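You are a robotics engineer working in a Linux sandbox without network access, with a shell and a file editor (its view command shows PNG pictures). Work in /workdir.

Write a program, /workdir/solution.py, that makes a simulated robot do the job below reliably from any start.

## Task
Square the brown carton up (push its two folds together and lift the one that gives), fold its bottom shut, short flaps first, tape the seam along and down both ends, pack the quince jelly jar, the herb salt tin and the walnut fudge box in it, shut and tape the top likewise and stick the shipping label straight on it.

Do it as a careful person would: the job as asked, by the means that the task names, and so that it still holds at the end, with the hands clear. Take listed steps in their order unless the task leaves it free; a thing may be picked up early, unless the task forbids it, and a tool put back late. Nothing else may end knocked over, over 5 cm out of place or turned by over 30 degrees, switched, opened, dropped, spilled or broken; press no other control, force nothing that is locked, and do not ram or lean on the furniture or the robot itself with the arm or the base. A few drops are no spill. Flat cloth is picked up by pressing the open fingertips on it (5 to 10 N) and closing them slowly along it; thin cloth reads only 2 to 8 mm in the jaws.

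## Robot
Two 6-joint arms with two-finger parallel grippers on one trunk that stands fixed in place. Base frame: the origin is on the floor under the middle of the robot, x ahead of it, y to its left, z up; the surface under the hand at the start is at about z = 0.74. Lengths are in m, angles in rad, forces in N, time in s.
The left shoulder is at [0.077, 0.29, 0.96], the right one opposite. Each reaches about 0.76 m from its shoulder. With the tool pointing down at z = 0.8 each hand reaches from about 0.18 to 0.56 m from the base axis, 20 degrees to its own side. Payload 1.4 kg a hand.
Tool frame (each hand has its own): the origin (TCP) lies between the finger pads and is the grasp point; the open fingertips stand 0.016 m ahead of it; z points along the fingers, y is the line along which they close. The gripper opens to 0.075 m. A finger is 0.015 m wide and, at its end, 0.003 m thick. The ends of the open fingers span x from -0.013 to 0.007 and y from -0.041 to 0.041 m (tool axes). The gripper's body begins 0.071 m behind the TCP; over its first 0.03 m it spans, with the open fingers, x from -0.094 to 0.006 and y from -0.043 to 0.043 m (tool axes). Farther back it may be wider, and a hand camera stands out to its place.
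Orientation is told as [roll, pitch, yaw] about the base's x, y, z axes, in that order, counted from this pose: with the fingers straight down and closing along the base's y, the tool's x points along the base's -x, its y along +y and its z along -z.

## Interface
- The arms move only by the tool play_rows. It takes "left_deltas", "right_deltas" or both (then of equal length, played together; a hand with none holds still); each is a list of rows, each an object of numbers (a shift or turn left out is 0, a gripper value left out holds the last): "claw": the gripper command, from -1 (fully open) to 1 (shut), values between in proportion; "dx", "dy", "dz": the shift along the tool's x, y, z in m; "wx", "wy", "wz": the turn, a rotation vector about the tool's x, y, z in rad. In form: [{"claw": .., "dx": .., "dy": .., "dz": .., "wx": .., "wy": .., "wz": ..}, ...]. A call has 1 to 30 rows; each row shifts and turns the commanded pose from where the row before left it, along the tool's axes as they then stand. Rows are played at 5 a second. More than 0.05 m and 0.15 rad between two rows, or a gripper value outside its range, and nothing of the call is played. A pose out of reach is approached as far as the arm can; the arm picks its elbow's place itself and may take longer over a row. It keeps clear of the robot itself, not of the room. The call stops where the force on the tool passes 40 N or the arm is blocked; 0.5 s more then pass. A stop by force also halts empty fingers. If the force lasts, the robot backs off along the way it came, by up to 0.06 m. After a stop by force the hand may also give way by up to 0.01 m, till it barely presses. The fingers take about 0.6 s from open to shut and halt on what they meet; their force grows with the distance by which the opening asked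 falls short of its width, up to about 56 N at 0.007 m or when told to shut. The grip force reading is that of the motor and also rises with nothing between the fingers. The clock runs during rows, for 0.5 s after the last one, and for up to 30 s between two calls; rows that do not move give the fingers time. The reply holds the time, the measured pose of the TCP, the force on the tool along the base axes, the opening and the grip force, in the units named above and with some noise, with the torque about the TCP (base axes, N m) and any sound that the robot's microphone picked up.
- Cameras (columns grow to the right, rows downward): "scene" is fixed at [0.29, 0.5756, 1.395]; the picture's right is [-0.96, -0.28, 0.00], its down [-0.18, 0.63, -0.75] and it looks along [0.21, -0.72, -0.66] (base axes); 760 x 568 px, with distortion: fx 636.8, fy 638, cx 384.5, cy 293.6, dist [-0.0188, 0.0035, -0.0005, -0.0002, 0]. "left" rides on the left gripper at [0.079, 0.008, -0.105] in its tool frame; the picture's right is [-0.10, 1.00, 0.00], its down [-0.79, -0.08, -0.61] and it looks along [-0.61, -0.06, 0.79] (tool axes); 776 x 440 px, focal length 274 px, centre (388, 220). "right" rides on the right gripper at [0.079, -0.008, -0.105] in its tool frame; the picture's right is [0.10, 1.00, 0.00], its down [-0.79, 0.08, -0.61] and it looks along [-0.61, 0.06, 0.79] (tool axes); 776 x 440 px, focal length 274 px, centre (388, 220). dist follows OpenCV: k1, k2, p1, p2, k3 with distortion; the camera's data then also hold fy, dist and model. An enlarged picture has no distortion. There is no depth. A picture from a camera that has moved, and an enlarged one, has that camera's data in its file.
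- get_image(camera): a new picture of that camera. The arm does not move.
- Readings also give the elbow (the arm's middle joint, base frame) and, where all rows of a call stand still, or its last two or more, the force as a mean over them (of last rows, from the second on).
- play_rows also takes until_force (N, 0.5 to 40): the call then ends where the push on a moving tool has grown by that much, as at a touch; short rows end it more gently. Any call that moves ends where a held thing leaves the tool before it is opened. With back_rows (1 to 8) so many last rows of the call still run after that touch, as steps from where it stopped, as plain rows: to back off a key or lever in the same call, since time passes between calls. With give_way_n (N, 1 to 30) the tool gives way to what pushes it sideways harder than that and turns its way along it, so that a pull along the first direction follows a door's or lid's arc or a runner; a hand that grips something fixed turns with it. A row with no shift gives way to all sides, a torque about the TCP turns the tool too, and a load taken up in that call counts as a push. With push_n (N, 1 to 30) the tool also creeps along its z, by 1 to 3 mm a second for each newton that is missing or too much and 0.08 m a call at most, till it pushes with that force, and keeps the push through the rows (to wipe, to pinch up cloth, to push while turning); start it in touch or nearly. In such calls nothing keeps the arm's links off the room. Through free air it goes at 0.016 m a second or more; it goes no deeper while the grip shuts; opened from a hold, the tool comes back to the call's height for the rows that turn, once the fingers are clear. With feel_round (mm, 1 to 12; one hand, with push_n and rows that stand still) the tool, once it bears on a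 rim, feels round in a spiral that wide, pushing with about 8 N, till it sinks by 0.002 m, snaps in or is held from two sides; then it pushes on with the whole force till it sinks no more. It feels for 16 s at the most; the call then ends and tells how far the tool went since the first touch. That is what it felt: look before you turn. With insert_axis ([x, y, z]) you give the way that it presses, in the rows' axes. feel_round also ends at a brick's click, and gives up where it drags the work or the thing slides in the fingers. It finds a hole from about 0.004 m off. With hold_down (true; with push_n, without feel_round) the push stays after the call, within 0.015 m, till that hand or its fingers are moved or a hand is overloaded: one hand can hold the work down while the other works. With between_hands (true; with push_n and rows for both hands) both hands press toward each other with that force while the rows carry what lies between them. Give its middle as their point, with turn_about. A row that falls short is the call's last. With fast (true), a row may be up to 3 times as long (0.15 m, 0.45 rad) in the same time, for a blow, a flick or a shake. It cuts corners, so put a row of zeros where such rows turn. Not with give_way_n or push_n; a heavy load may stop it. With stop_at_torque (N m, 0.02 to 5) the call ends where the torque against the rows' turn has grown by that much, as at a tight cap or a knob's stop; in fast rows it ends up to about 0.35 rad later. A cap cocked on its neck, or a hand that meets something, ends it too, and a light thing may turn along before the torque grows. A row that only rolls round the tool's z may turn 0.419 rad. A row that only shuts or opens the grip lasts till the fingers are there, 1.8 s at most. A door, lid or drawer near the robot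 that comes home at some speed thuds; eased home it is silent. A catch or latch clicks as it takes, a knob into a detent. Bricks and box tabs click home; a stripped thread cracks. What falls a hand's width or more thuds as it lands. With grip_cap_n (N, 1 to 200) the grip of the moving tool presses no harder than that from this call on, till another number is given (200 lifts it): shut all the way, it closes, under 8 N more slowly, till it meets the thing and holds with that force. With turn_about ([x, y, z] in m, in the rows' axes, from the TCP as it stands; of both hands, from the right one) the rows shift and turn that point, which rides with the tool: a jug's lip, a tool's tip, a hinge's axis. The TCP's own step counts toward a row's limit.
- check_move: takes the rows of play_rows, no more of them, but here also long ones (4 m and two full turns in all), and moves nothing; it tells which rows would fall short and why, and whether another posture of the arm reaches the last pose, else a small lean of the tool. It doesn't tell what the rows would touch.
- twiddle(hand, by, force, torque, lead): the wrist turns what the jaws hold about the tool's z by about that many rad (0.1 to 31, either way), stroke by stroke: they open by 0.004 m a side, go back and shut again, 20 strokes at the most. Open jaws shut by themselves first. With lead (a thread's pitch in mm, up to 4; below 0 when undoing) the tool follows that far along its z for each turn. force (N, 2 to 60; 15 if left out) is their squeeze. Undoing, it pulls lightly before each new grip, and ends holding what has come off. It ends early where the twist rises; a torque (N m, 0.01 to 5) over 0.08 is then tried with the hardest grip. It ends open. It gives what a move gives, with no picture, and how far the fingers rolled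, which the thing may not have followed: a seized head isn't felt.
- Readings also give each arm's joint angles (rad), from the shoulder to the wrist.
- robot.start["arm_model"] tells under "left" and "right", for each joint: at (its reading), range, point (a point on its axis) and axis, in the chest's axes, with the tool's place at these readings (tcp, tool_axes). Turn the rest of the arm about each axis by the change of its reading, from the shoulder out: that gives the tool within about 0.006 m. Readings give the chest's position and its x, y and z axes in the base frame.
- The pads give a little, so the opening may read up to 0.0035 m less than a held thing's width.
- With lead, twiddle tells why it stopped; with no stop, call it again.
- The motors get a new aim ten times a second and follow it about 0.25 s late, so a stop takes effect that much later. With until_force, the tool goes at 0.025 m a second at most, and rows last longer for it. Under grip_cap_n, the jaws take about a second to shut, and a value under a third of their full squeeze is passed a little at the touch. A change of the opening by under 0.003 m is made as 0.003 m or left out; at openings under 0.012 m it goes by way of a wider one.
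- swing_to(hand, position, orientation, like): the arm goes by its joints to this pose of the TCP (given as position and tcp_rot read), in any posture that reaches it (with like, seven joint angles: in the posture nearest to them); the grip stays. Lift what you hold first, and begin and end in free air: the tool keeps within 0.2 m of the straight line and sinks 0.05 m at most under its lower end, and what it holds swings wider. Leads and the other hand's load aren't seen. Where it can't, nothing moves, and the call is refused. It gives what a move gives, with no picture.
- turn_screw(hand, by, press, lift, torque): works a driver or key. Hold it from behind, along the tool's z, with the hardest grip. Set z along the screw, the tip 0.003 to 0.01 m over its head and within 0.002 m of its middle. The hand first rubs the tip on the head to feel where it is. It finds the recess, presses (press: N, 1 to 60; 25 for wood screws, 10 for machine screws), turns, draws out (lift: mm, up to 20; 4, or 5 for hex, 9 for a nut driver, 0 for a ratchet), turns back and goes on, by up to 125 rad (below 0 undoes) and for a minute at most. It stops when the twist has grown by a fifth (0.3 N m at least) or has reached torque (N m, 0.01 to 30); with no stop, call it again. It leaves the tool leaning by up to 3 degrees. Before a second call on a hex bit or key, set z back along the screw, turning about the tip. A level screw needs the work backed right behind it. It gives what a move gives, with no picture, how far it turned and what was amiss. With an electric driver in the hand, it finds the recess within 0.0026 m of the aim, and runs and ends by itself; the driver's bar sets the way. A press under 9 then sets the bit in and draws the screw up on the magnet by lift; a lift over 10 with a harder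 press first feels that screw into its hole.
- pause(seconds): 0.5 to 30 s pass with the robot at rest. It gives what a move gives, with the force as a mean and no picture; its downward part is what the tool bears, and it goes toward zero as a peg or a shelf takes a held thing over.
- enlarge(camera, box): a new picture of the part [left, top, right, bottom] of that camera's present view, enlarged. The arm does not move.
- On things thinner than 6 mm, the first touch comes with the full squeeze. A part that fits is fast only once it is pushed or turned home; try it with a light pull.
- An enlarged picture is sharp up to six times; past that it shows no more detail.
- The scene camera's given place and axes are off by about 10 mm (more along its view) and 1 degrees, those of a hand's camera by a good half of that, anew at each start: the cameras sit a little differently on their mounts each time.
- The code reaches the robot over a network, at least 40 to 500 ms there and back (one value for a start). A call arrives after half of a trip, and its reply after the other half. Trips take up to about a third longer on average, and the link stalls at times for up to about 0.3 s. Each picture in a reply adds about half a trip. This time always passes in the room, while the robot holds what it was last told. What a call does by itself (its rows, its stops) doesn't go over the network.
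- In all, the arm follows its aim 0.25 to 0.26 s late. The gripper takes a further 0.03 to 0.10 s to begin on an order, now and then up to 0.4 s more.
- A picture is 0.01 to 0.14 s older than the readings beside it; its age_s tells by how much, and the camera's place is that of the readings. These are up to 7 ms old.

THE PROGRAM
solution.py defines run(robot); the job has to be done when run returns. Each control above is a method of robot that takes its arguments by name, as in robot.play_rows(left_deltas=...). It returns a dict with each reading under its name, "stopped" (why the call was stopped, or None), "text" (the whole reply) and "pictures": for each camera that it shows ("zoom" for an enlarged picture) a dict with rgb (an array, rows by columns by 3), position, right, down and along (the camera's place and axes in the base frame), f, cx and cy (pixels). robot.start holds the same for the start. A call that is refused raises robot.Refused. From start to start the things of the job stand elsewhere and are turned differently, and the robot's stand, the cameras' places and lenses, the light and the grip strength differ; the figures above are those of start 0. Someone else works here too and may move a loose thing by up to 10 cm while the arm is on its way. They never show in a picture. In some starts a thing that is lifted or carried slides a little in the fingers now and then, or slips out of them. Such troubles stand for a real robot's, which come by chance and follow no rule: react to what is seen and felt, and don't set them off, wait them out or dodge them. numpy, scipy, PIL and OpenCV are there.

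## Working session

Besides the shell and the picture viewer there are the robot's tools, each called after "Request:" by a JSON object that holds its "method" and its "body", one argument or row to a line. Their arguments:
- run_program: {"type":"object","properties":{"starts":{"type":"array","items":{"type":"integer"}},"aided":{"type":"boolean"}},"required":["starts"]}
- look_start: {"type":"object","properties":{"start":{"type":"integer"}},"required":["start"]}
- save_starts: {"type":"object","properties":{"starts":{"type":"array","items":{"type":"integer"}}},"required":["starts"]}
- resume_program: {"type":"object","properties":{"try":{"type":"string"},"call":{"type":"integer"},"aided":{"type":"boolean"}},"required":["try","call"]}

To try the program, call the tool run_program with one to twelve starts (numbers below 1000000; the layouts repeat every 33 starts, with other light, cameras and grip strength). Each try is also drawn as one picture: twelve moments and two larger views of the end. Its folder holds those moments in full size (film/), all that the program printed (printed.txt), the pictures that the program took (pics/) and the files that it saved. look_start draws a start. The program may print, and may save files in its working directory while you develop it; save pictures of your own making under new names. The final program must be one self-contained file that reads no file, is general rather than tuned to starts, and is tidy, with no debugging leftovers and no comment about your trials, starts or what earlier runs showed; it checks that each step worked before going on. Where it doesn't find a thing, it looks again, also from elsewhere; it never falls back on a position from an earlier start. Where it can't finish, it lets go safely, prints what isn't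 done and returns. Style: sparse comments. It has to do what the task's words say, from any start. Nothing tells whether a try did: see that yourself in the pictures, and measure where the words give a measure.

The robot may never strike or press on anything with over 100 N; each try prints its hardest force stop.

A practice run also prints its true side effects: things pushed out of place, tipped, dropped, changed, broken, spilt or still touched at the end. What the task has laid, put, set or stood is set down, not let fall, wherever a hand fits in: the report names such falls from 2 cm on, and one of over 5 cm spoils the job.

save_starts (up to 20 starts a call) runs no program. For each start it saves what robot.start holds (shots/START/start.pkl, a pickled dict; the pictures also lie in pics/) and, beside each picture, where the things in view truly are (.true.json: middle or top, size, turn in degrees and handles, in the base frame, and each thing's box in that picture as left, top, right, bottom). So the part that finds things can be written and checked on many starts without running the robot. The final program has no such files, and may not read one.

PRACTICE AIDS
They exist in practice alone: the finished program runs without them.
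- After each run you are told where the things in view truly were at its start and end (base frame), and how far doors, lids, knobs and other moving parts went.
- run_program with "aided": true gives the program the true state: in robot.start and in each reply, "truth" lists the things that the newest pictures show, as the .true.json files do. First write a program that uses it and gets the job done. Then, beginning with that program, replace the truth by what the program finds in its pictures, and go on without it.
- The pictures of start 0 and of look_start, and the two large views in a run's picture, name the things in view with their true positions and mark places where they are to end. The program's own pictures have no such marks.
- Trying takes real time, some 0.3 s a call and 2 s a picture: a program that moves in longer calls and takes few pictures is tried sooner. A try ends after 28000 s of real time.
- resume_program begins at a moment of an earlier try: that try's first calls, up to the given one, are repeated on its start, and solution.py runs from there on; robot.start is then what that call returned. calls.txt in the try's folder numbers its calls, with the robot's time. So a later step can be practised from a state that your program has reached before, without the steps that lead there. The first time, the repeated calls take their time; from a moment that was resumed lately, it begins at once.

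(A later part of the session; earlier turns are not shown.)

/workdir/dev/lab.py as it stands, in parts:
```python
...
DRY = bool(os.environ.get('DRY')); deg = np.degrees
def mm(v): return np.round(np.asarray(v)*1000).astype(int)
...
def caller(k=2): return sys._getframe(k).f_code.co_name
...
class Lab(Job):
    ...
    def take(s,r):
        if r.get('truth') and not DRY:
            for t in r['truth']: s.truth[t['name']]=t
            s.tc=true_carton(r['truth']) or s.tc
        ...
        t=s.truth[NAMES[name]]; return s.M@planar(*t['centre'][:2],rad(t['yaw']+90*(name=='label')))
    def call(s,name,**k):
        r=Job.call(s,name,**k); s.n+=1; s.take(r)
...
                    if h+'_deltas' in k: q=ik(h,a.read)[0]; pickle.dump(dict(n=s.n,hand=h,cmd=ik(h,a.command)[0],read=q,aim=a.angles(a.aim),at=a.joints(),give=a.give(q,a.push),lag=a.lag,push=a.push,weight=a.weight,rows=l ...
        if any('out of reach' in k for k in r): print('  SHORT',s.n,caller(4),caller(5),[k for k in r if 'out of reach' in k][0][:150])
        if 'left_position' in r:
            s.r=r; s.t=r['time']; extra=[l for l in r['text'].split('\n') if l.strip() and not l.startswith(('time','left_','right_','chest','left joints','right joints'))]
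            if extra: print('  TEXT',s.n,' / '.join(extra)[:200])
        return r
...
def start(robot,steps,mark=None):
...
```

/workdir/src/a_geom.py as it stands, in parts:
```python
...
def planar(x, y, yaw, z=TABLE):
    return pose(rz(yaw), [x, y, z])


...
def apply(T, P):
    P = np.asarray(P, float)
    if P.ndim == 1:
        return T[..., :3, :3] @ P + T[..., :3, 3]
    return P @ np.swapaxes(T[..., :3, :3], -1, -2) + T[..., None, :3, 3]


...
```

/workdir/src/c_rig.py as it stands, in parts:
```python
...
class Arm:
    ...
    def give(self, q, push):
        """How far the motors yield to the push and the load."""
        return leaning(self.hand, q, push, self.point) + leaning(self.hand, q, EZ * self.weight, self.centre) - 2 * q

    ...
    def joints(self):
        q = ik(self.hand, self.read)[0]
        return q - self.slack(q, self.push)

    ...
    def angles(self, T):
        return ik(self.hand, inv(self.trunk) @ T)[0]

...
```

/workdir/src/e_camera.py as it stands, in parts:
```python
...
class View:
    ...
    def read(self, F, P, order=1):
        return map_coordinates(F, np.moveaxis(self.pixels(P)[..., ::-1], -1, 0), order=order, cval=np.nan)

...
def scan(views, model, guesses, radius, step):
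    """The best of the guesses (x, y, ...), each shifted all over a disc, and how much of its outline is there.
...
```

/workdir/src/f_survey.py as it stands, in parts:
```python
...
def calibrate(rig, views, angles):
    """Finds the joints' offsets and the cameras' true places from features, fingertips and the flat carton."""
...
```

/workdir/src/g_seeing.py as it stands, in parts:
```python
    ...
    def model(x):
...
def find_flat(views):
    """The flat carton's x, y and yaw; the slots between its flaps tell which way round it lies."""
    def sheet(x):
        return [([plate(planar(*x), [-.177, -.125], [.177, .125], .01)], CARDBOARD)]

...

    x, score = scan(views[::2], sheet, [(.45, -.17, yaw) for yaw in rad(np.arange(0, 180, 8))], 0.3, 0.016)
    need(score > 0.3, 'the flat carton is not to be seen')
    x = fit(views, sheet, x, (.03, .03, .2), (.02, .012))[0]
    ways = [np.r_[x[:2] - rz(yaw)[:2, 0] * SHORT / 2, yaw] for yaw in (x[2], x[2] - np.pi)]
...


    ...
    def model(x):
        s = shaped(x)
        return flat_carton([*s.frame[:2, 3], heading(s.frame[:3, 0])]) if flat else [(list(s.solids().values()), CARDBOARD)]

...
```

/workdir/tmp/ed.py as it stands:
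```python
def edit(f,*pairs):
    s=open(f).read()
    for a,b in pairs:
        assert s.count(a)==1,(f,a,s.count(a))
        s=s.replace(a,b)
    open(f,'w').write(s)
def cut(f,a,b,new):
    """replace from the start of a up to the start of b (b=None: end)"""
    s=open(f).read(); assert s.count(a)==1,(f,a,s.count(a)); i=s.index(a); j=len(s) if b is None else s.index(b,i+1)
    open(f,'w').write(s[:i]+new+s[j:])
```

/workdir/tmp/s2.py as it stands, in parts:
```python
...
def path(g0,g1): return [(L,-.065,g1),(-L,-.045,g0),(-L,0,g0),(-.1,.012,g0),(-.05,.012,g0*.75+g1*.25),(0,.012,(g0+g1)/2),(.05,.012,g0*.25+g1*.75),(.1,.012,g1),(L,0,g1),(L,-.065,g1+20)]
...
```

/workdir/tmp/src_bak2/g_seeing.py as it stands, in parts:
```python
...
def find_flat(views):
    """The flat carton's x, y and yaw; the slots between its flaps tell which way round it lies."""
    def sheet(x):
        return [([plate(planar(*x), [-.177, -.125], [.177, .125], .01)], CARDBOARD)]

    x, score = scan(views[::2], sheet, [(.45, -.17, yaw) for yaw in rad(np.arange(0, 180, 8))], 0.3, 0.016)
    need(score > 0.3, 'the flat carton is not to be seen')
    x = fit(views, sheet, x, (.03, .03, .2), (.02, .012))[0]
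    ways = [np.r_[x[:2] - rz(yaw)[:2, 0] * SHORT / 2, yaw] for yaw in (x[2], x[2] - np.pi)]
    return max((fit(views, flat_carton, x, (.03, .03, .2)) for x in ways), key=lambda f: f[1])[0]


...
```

Request:
{"method": "resume_program", "body": {
  "try": "076_start7",
  "call": 791,
  "aided": true
}}

```text
start 7: the program ran to its end; ended at 1402 s after 22 calls; force stops 0; side effects: none; picture: runs/078_start7/film.png
truly, at the start (base frame, m): brown carton middle [0.436, -0.164, 0.742], turned -112.0 degrees; quince jelly jar middle [0.376, 0.045, 0.777], turned -97.0 degrees; brown carton inside top [0.392, -0.147, 0.816], turned -112.0 degrees; herb salt tin middle [0.426, 0.15, 0.77], turned -55.0 degrees; walnut fudge box middle [0.309, 0.15, 0.758], turned 83.0 degrees; shipping label middle [0.548, 0.061, 0.815], turned -106.0 degrees; brown carton back bottom flap middle [0.299, -0.265, 0.751], turned to 0.0 degrees (shut 90.0, open 0.0); brown carton front bottom flap middle [0.353, -0.131, 0.742], turned to 0.0 degrees (shut 90.0, open 0.0); brown carton left bottom flap middle [0.368, -0.102, 0.748], turned to 0.0 degrees (shut 90.0, open 0.0); brown carton back wall middle [0.382, -0.299, 0.751], turned to 178.0 degrees (shut 90.0, open 0.0); brown carton right bottom flap middle [0.29, -0.297, 0.744], turned to -0.0 degrees (shut 90.0, open 0.0); brown carton left wall middle [0.448, -0.134, 0.748], turned to 2.0 degrees (shut 90.0, open 0.0); brown carton right wall middle [0.37, -0.329, 0.744], turned to 2.0 degrees (shut 90.0, open 0.0); brown carton back top flap middle [0.466, -0.332, 0.751], turned to 0.0 degrees (shut 90.0, open 0.0); brown carton front top flap middle [0.52, -0.198, 0.742], turned to 0.0 degrees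 (shut 90.0, open 0.0); brown carton left top flap middle [0.528, -0.166, 0.748], turned to 0.0 degrees (shut 90.0, open 0.0)
truly, at the end (base frame, m): brown carton middle [0.447, -0.155, 0.866], turned 115.0 degrees; quince jelly jar middle [0.511, 0.206, 0.777], turned -57.0 degrees; brown carton inside top [0.38, -0.187, 0.914], turned 115.0 degrees; herb salt tin middle [0.426, 0.15, 0.77], turned -55.0 degrees; walnut fudge box middle [0.309, 0.15, 0.758], turned 83.0 degrees; shipping label middle [0.548, 0.061, 0.815], turned -106.0 degrees; brown carton left bottom flap middle [0.409, -0.247, 0.916], turned to 89.9 degrees (shut 90.0, open 0.0); brown carton back bottom flap middle [0.343, -0.197, 0.919], turned to 90.2 degrees (shut 90.0, open 0.0); brown carton front bottom flap middle [0.413, -0.171, 0.919], turned to 90.3 degrees (shut 90.0, open 0.0); brown carton left wall middle [0.423, -0.281, 0.866], turned to 87.3 degrees (shut 90.0, open 0.0); brown carton back wall middle [0.309, -0.213, 0.866], turned to 92.7 degrees (shut 90.0, open 0.0); brown carton right bottom flap middle [0.347, -0.121, 0.916], turned to 89.9 degrees (shut 90.0, open 0.0); brown carton left top flap middle [0.424, -0.282, 0.78], turned to -1.1 degrees (shut 90.0, open 0.0); brown carton right wall middle [0.333, -0.087, 0.866], turned to 87.3 degrees (shut 90.0, open 0.0); brown carton back top flap middle [0.31, -0.212, 0.776], turned to 1.5 degrees (shut 90.0, open 0.0); brown carton front top flap middle [0.447, -0.155, 0.776], turned to -0.1 degrees (shut 90.0, open 0.0)
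truly, parts that move: brown carton back bottom flap turns from 90 (shut) to 0 (open) degrees: 0 at the start, -16.8 to 90.3 on the way, 90.2 at the end; brown carton front bottom flap turns from 90 (shut) to 0 (open) degrees: 0 at the start, -18.8 to 90.3 on the way, 90.3 at the end; brown carton left bottom flap turns from 90 (shut) to 0 (open) degrees: 0 at the start, 0 to 137 on the way, 89.9 at the end; brown carton back wall turns from 90 (shut) to 0 (open) degrees: 178 at the start, 45 to 178 on the way, 92.7 at the end; brown carton right bottom flap turns from 90 (shut) to 0 (open) degrees: -0 at the start, -1.5 to 132.7 on the way, 89.9 at the end; brown carton left wall turns from 90 (shut) to 0 (open) degrees: 2 at the start, 2 to 135 on the way, 87.3 at the end; brown carton right wall turns from 90 (shut) to 0 (open) degrees: 2 at the start, 2 to 135 on the way, 87.3 at the end; brown carton back top flap turns from 90 (shut) to 0 (open) degrees: 0 at the start, -3 to 1.5 on the way, 1.5 at the end
 0.  -0.4] wall+0.8  sl:0.78/2.1 
[799 1378s] (squeezed) [ 462 -169  866] yaw=139 up=-1.00 wall=87.3 bb=90 fb=90 lb=90 rb=90 l:[106   8 -72] e=[1 5 3] r:[-112    8  -84] e=[ 0  7 -9]
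     l cmd-read [ -21   46  -45 -133    6  -30] ff [  -7   -9  -28 -127    4  -25] lag [-0.8  1.  -1.   1.  -0.1 -0.4] miss [ -9   8   3  -9   2 -10] F [14. -0.  2.]
     r cmd-read [ 48 -36  61 -85 -53 100] ff [ 33  10  19  52 -40 -12] lag [ 0.7 -1.   1.  -1.  -0.4  1. ] miss [ 14 -26  10 -50   6  26] F [-10.  -3.  -3.]
[801 1380s] (turn 10) [ 469 -171  900] yaw=133 up=-0.94 wall=87.3 bb=90 fb=90 lb=90 rb=90 l:[104   4 -74] e=[-3  5 30] r:[-111    7  -82] e=[ -4   4 -17]
     l cmd-read [ -10   14    1 -140  -38  -27] ff [  -3   -9  -30 -137   -1  -26] lag [-1. -1.  1.  1. -1. -1.] miss [  0  43  18  -1 -35   1] F [4. 1. 2.]
     r cmd-read [ 45 -44  37  30 -60  55] ff [ 33   5  19  71 -51 -10] lag [-1. -1.  1.  1.  1.  1.] miss [ 18 -29   1 -43 -18   9] F [-12.  -0.  -5.]
[803 1383s] (turn 36) [ 406 -196  883] yaw=120 up=-0.98 wall=87.3 bb=90 fb=90 lb=90 rb=90 l:[101 -43 -41] e=[ -3 -10  30] r:[-115  -44  -40] e=[ -7  10 -11]
     l cmd-read [   5   50  -25 -128  -28   -6] ff [   5   -8  -29 -134   -2  -25] lag [-1.  1. -1.  1. -1.  1.] miss [  8  41  22   5 -19   7] F [13. -2.  2.]
     r cmd-read [ 59 -31  20  98 -71  22] ff [ 34   3  18  97 -69  -9] lag [ 1.  -1.   0.8  1.   1.   1. ] miss [ 21 -15 -12  -8 -18  22] F [-11.   2.  -3.]
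[805 1387s] (turn 65) [ 381 -194  871] yaw=114 up=-1.00 wall=87.3 bb=90 fb=90 lb=90 rb=90 l:[101 -48 -37] e=[-3  1 20] r:[-115  -40  -46] e=[-2  2  2]
     l cmd-read [   5   42  -23 -108  -25  -24] ff [ 14  -8 -22 -94 -24 -25] lag [-1.  1. -1.  1. -1. -1.] miss [ -4  33  16 -22   9  11] F [11.  1.  1.]
     r cmd-read [ 56 -19   0  97 -52  15] ff [ 34   2  13  87 -92 -10] lag [ 1. -1. -1.  1.  1.  1.] miss [17 -3  1 -8 24 20] F [-8.  3. -2.]
[807 1390s] (turn 90) [ 379 -192  866] yaw=113 up=-1.00 wall=87.3 bb=90 fb=90 lb=90 rb=90 l:[100 -47 -81] e=[-1  3 22] r:[-116  -36 -103] e=[ 0 10  0]
     l cmd-read [  10   48    2 -157    8   -9] ff [ 14  -8 -22 -89 -15 -24] lag [-1.  1.  1. -1. -1. -1.] miss [  1  39   9 -50  32  24] F [ 8. -2.  5.]
     r cmd-read [ 54  34  17  59 -66   5] ff [ 33   7  17  87 -85 -10] lag [ 1.  1.  1. -1.  1.  1.] miss [ 16   7 -17 -20   3   9] F [-6.  4.  3.]
[813 1400s] turn_over [ 379 -192  866] yaw=113 up=-1.00 wall=87.3 bb=90 fb=90 lb=90 rb=90 | err=[-1.6 -0.6  0.2] rot=[-0.  -0.   0.1] wall+0.1  slr:0.75/1.8
```

```bash
cd /workdir; cut -c1-200 runs/077_start*/printed.txt runs/078_start7/printed.txt
```

```text
  cal 0.53 0.32 [ 0.4  2.1 -1.7  0.3 -2.1  0.7] [-1.9  0.7  0.6  0.8 -1.  -0.7] trunk [ 0  0 15 29 -1 -1] flat [ 532 -247] 100.0
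  found box [-287  731] jar [-94 537] tin [-35 822] gun [ -72 -518] label [180 632] table [ 289 -725] 0.0 1.24 3
MARK s0 call 45
[45 88s] HITCH the flat carton lies out of reach
[46 88s] (HITCH the flat carton lies out of reach) [ 518 -176  746] yaw=101 up=-0.00 wall=2.0  l:[743 133 301] e=[0 0 0] r:[-162  320  264] e=[0 0 0]
[66 144s] persist [ 518 -176  746] yaw=101 up=-0.00 wall=2.0  | err=[ 3.8 -0.5 -0.4] rot=[-0.1 -0.   0.4] wall+0.0  slr:0.35/1.5 slrr:0.49/1.2 slrrl:0.41/1.2 slrrlr:0.43/1.1 
[66 144s] HITCH the flat carton lies out of reach
[67 144s] (HITCH the flat carton lies out of reach) [ 518 -176  746] yaw=101 up=-0.00 wall=2.0  l:[572  60 282] e=[ 3 -1  0] r:[-22 175 284] e=[-1  3  1]
[87 178s] persist [ 518 -176  746] yaw=101 up=-0.00 wall=2.0  | err=[ 3.  -0.8 -0.4] rot=[-0.1 -0.   0.3] wall+0.0  slr:0.37/1.5 slrr:0.49/1.2 slrrl:0.42/1.2 slrrlr:0.45/1.1 
[87 178s] HITCH the flat carton lies out of reach
[88 178s] (HITCH the flat carton lies out of reach) [ 518 -176  746] yaw=101 up=-0.00 wall=2.0  l:[574  61 280] e=[ 6  0 -2] r:[-23 174 284] e=[-2  2  1]
[102 199s] persist [ 518 -176  746] yaw=101 up=0.00 wall=2.0  | err=[ 4.3 -1.  -0.3] rot=[-0.  -0.   0.7] wall+0.0  slr:0.37/1.5 slrr:0.50/1.2 
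FAILED 1 the flat carton lies out of reach
  cal 0.57 0.29 [ 1.7  1.3 -1.7 -2.9  0.3  1.6] [-3.1  0.7  0.2  0.4 -2.9  2. ] trunk [  0   0   1  -9 -13   1] flat [ 437 -174] -114.0
  found box [ 2 -1] jar [ 2 -2] tin [ 1 -2] gun [-3  0] label [-2 -2] table [ 197 -827] -1.0 1.26 1
MARK s0 call 45
[47 138s] pick_up gun at [ 444 -548] moved [ 1 -1] err [-2.7 -0.6] 0.0 tilt 0 1
[58 156s] put_down gun at [ 353 -663] moved [-7 -3] err [-4.2  0.3] 0.1 tilt 0 1
MARK s1 call 58
[60 169s] pick_up jar at [382  31] moved [-3 -4] err [-1.  -5.4] 0.0 tilt 0 1
[71 189s] put_down jar at [530 184] moved [0 4] err [-0.2 -7.7] -0.0 tilt 0 1
[75 196s] slide_flat? [ 408 -241  746] yaw=-114 up=-0.00 wall=2.0  | err=[-1.5 -2.4 -0.2] rot=[-0.1  0.  -0.4] wall+0.0  slr:0.72/1.1 
[85 212s] slide_flat [ 418 -240  746] yaw=-122 up=-0.00 wall=2.0  | err=[-2.3 -2.9 -0.2] rot=[-0.1 -0.  -0.4] wall+0.0  slr:0.62/1.2 
[89 217s] open_up? [ 418 -240  746] yaw=-122 up=-0.00 wall=2.0  | err=[-1.2 -1.2 -0.2] rot=[-0.1  0.  -0.5] wall+0.0  slr:0.58/1.1 
[94 225s] (pin -0.1240 0.0045) [ 418 -240  746] yaw=-122 up=0.00 wall=2.0  l:[  17 -124    0] e=[-5  0 -4] r:[271 -81  40] e=[11 -7  1]
[99 232s] (pin -0.1195 -0.0010) [ 418 -240  746] yaw=-122 up=0.00 wall=2.0  l:[  18 -119    3] e=[-4  0 -1] r:[271 -81  41] e=[11 -7  1]
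[106 243s] (touch) [ 418 -241  746] yaw=-122 up=0.00 wall=2.0  l:[  17 -117    4] e=[-5  3  0] r:[255 -81  10] e=[ 6 -7  5]
[108 246s] (20) [ 427 -236  765] yaw=-120 up=-0.00 wall=17.1  l:[  18 -118    3] e=[-7  6  0] r:[249 -82  47] e=[7 2 0]
[110 251s] (opened) [ 471 -164  815] yaw=-120 up=0.00 wall=96.7 rb=3 l:[  19 -119    4] e=[-10   7  -1] r:[ 97 -88 133] e=[ 8 -7  3]
[112 254s] (eased) [ 440 -219  792] yaw=-120 up=-0.00 wall=41.4  l:[  19 -119    3] e=[-10   7  -1] r:[230 -87 147] e=[6 0 0]
[115 258s] (unpinned) [ 440 -219  792] yaw=-120 up=-0.00 wall=41.2  l:[  23 -159   37] e=[-5  2 -2] r:[230 -88 149] e=[7 0 2]
[119 264s] open_up [ 440 -219  791] yaw=-120 up=-0.00 wall=41.2  | err=[-4.9  0.4 -1.5] rot=[-0.1 -0.   0.3] wall-1.3 bb+8 slr:0.72/1.8 
  low r turn_over: m=0.42 z=[ 0.33  0.93 -0.16]
[794 1370s] turn_over? [ 466 -172  866] yaw=140 up=-1.00 wall=87.3 bb=90 fb=90 lb=90 rb=90 | err=[-0.9 -2.1  0.1] rot=[-0.   0.  -0.4] wall+0.8  sl:0.78/2.1 
[799 1378s] (squeezed) [ 462 -169  866] yaw=139 up=-1.00 wall=87.3 bb=90 fb=90 lb=90 rb=90 l:[106   8 -72] e=[1 5 3] r:[-112    8  -84] e=[ 0  7 -9]
     l cmd-read [ -21   46  -45 -133    6  -30] ff [  -7   -9  -28 -127    4  -25] lag [-0.8  1.  -1.   1.  -0.1 -0.4] miss [ -9   8   3  -9   2 -10] F [14. -0.  2.]
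     r cmd-read [ 48 -36  61 -85 -53 100] ff [ 33  10  19  52 -40 -12] lag [ 0.7 -1.   1.  -1.  -0.4  1. ] miss [ 14 -26  10 -50   6  26] F [-10.  -3.  -3.]
[801 1380s] (turn 10) [ 469 -171  900] yaw=133 up=-0.94 wall=87.3 bb=90 fb=90 lb=90 rb=90 l:[104   4 -74] e=[-3  5 30] r:[-111    7  -82] e=[ -4   4 -17]
     l cmd-read [ -10   14    1 -140  -38  -27] ff [  -3   -9  -30 -137   -1  -26] lag [-1. -1.  1.  1. -1. -1.] miss [  0  43  18  -1 -35   1] F [4. 1. 2.]
     r cmd-read [ 45 -44  37  30 -60  55] ff [ 33   5  19  71 -51 -10] lag [-1. -1.  1.  1.  1.  1.] miss [ 18 -29   1 -43 -18   9] F [-12.  -0.  -5.]
[803 1383s] (turn 36) [ 406 -196  883] yaw=120 up=-0.98 wall=87.3 bb=90 fb=90 lb=90 rb=90 l:[101 -43 -41] e=[ -3 -10  30] r:[-115  -44  -40] e=[ -7  10 -11]
     l cmd-read [   5   50  -25 -128  -28   -6] ff [   5   -8  -29 -134   -2  -25] lag [-1.  1. -1.  1. -1.  1.] miss [  8  41  22   5 -19   7] F [13. -2.  2.]
     r cmd-read [ 59 -31  20  98 -71  22] ff [ 34   3  18  97 -69  -9] lag [ 1.  -1.   0.8  1.   1.   1. ] miss [ 21 -15 -12  -8 -18  22] F [-11.   2.  -3.]
[805 1387s] (turn 65) [ 381 -194  871] yaw=114 up=-1.00 wall=87.3 bb=90 fb=90 lb=90 rb=90 l:[101 -48 -37] e=[-3  1 20] r:[-115  -40  -46] e=[-2  2  2]
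     l cmd-read [   5   42  -23 -108  -25  -24] ff [ 14  -8 -22 -94 -24 -25] lag [-1.  1. -1.  1. -1. -1.] miss [ -4  33  16 -22   9  11] F [11.  1.  1.]
     r cmd-read [ 56 -19   0  97 -52  15] ff [ 34   2  13  87 -92 -10] lag [ 1. -1. -1.  1.  1.  1.] miss [17 -3  1 -8 24 20] F [-8.  3. -2.]
[807 1390s] (turn 90) [ 379 -192  866] yaw=113 up=-1.00 wall=87.3 bb=90 fb=90 lb=90 rb=90 l:[100 -47 -81] e=[-1  3 22] r:[-116  -36 -103] e=[ 0 10  0]
     l cmd-read [  10   48    2 -157    8   -9] ff [ 14  -8 -22 -89 -15 -24] lag [-1.  1.  1. -1. -1. -1.] miss [  1  39   9 -50  32  24] F [ 8. -2.  5.]
     r cmd-read [ 54  34  17  59 -66   5] ff [ 33   7  17  87 -85 -10] lag [ 1.  1.  1. -1.  1.  1.] miss [ 16   7 -17 -20   3   9] F [-6.  4.  3.]
[813 1400s] turn_over [ 379 -192  866] yaw=113 up=-1.00 wall=87.3 bb=90 fb=90 lb=90 rb=90 | err=[-1.6 -0.6  0.2] rot=[-0.  -0.   0.1] wall+0.1  slr:0.75/1.8 
```

```bash
cd /workdir
python - <<'E'
import sys; sys.path.insert(0,'tmp')
from ed import *
edit('src/g_seeing.py',('''    return max((fit(views, flat_carton, x, (.03, .03, .2)) for x in ways), key=lambda f: f[1])[0]
''','''    return fit(views, flat_carton, max(ways, key=slot_darkness), (.03, .03, .2))[0]
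'''),('''    x, score = scan(views[::2], sheet''','''    def slot_darkness(x):
        P = np.stack(np.meshgrid(np.arange(.02, .06, .002), np.arange(.065, .11, .005), [.011]), -1)[:, :, 0]
        light = np.array([view.read(view.colour[..., 2], apply(planar(*x), P * [1, end, 1])).mean(0)
                          for view in views for end in ENDS.values()])
        return np.nansum(np.median(light, 1) - light.min(1))

    x, score = scan(views[::2], sheet'''))
edit('dev/lab.py',('''    def call(s,name,**k):
        r=Job.call(s,name,**k); s.n+=1; s.take(r)
''','''    def call(s,name,**k):
        r=Job.call(s,name,**k); s.n+=1; s.take(r)
        if name=='play_rows' and not DRY:
            with open('joints.pkl','ab') as f:
                for h,a in s.arms.items():
                    if h+'_deltas' in k: q=ik(h,a.read)[0]; pickle.dump(dict(n=s.n,hand=h,cmd=ik(h,a.command)[0],read=q,aim=a.angles(a.aim),at=a.joints(),give=a.give(q,a.push),lag=a.lag,push=a.push,weight=a.weight,rows=len(k[h+'_deltas']),F=r[h+'_force'],who=caller(4)+'.'+caller(3)),f)
'''))
E
cat > tmp/t11.py <<'E'
"""offline survey from a run's pictures"""
import sys; sys.path.insert(0,'/workdir/dev')
from lab import *
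import json,lab
def load(f):
    d=json.load(open(f[:-3]+'json')); d=d.get('camera',d) if isinstance(d.get('camera'),dict) else d; d['rgb']=cv2.imread(f)[...,::-1].copy(); return d
for run in sys.argv[1:]:
    n=int(run.split('start')[1]); 
    class R: start=pickle.load(open(f'shots/{n}/start.pkl','rb'))
    g=Job(R); views=[]; angles=[]
    for h in HANDS:
        for a in HANDS: g[a].read=ASIDE[a]
        for f in sorted(glob.glob(f'runs/{run}/pics/0[0-5]*_{h}.png'))[1:11]:
            d=load(f); g.call=lambda *a,**k:{'pictures':{h:d}}; views.append(g.view(h,margin=.004)); angles.append(g[h].joints())
    g.debug_cal=lambda x,a,b:print(run,f'cal {np.median(abs(a)):.2f} {np.median(abs(b)):.2f} tips',b[[0,1,2,3,24,25,26,27]].round(1),deg(x[:6]).round(1),deg(x[12:18]).round(1),'trunk',mm(x[24:30]),'flat',mm(x[30:32]),deg(x[32]).round())
    calibrate(g,views,np.array(angles))
E
python tmp/t11.py 077_start0 077_start7 075_start3 074_start10 074_start23 074_start24
```

```text
077_start0 cal 0.47 0.28 tips [ 1.   0.2  1.9 -0.  -0.   0.3  1.  -0.9] [ 0.1  0.9 -0.5 -0.  -2.1  0.8] [-1.6  0.3  0.2  1.5 -0.9 -0.7] trunk [  0   0  -2  -7 -18   1] flat [ 510 -110] -79.0
077_start7 cal 0.53 0.35 tips [ 0.3  3.  -0.1  3.5 -0.3 -0.8  2.5 -0.7] [ 1.5  0.8 -0.7 -3.7  0.1  1.1] [-2.9  0.5  0.2  0.6 -2.8  2. ] trunk [  0   0   1 -10 -11   1] flat [ 436 -173] -114.0
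075_start3 cal 0.54 0.32 tips [-0.6 -0.3  3.5  0.   0.7  1.9  1.5  0.4] [ 0.7  0.9 -0.1 -1.1  1.7  0.6] [-0.3  0.5  0.6 -1.5 -1.4 -6.1] trunk [  0   0   2  -9 -19   1] flat [ 447 -169] -90.0
074_start10 cal 0.49 0.28 tips [-3.4 -0.2 -1.7  0.5  0.7 -1.   1.3 -3.3] [-1.6  1.2  0.5  3.5  1.1  1.9] [ 0.9  0.2  1.2 -1.7 -1.4  2.6] trunk [  0   0   0  -9 -23   1] flat [ 387 -131] -96.0
074_start23 cal 0.50 0.29 tips [-0.7 -0.2 -0.3  1.5 -0.3 -1.7  1.2 -3.2] [-1.2  0.5  0.4  0.7 -2.  -3.6] [-0.2  0.3  0.6 -0.5 -1.4  4.3] trunk [  0   0  -1  -5 -18   1] flat [ 542 -106] -108.0
074_start24 cal 0.52 0.35 tips [ 1.2  0.4  1.1  0.   0.2 -3.6 -0.5 -1.9] [-0.3  0.5  0.6 -1.   0.9  1. ] [-0.4  0.6  0.5 -1.4 -1.3  2.1] trunk [  0   0   0 -10 -15   1] flat [ 425 -149] -167.0
```

```bash
cd /workdir; wc -l src/*.py dev/lab.py; cat solution.py
```

```text
   158 src/a_geom.py
   256 src/b_arm.py
   249 src/c_rig.py
   100 src/d_things.py
   175 src/e_camera.py
   150 src/f_survey.py
   143 src/g_seeing.py
   352 src/h_carton.py
   135 src/i_shut.py
   133 src/j_pack.py
   160 src/k_tape.py
   105 src/l_label.py
   244 src/m_job.py
   185 dev/lab.py
  2545 total
import sys; sys.path.insert(0,'/workdir/dev')
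from lab import *
def diag(g):
    d=g.debug
    def dbg(tag): d(tag); torques(g,g.carton.lid())
    g.debug=dbg; t=g.together
    def tog(*a,**k):
        if g.debug==dbg and not hasattr(g,'once'): g.once=1; dbg('squeezed')
        t(*a,**k)
    g.together=tog
    turn_over(g)
def run(robot):
    if robot.start['time']>1: start(robot,[diag],'076_start7/mark_s4')
    else: start(robot,[0,1,lay_flat_open])
```

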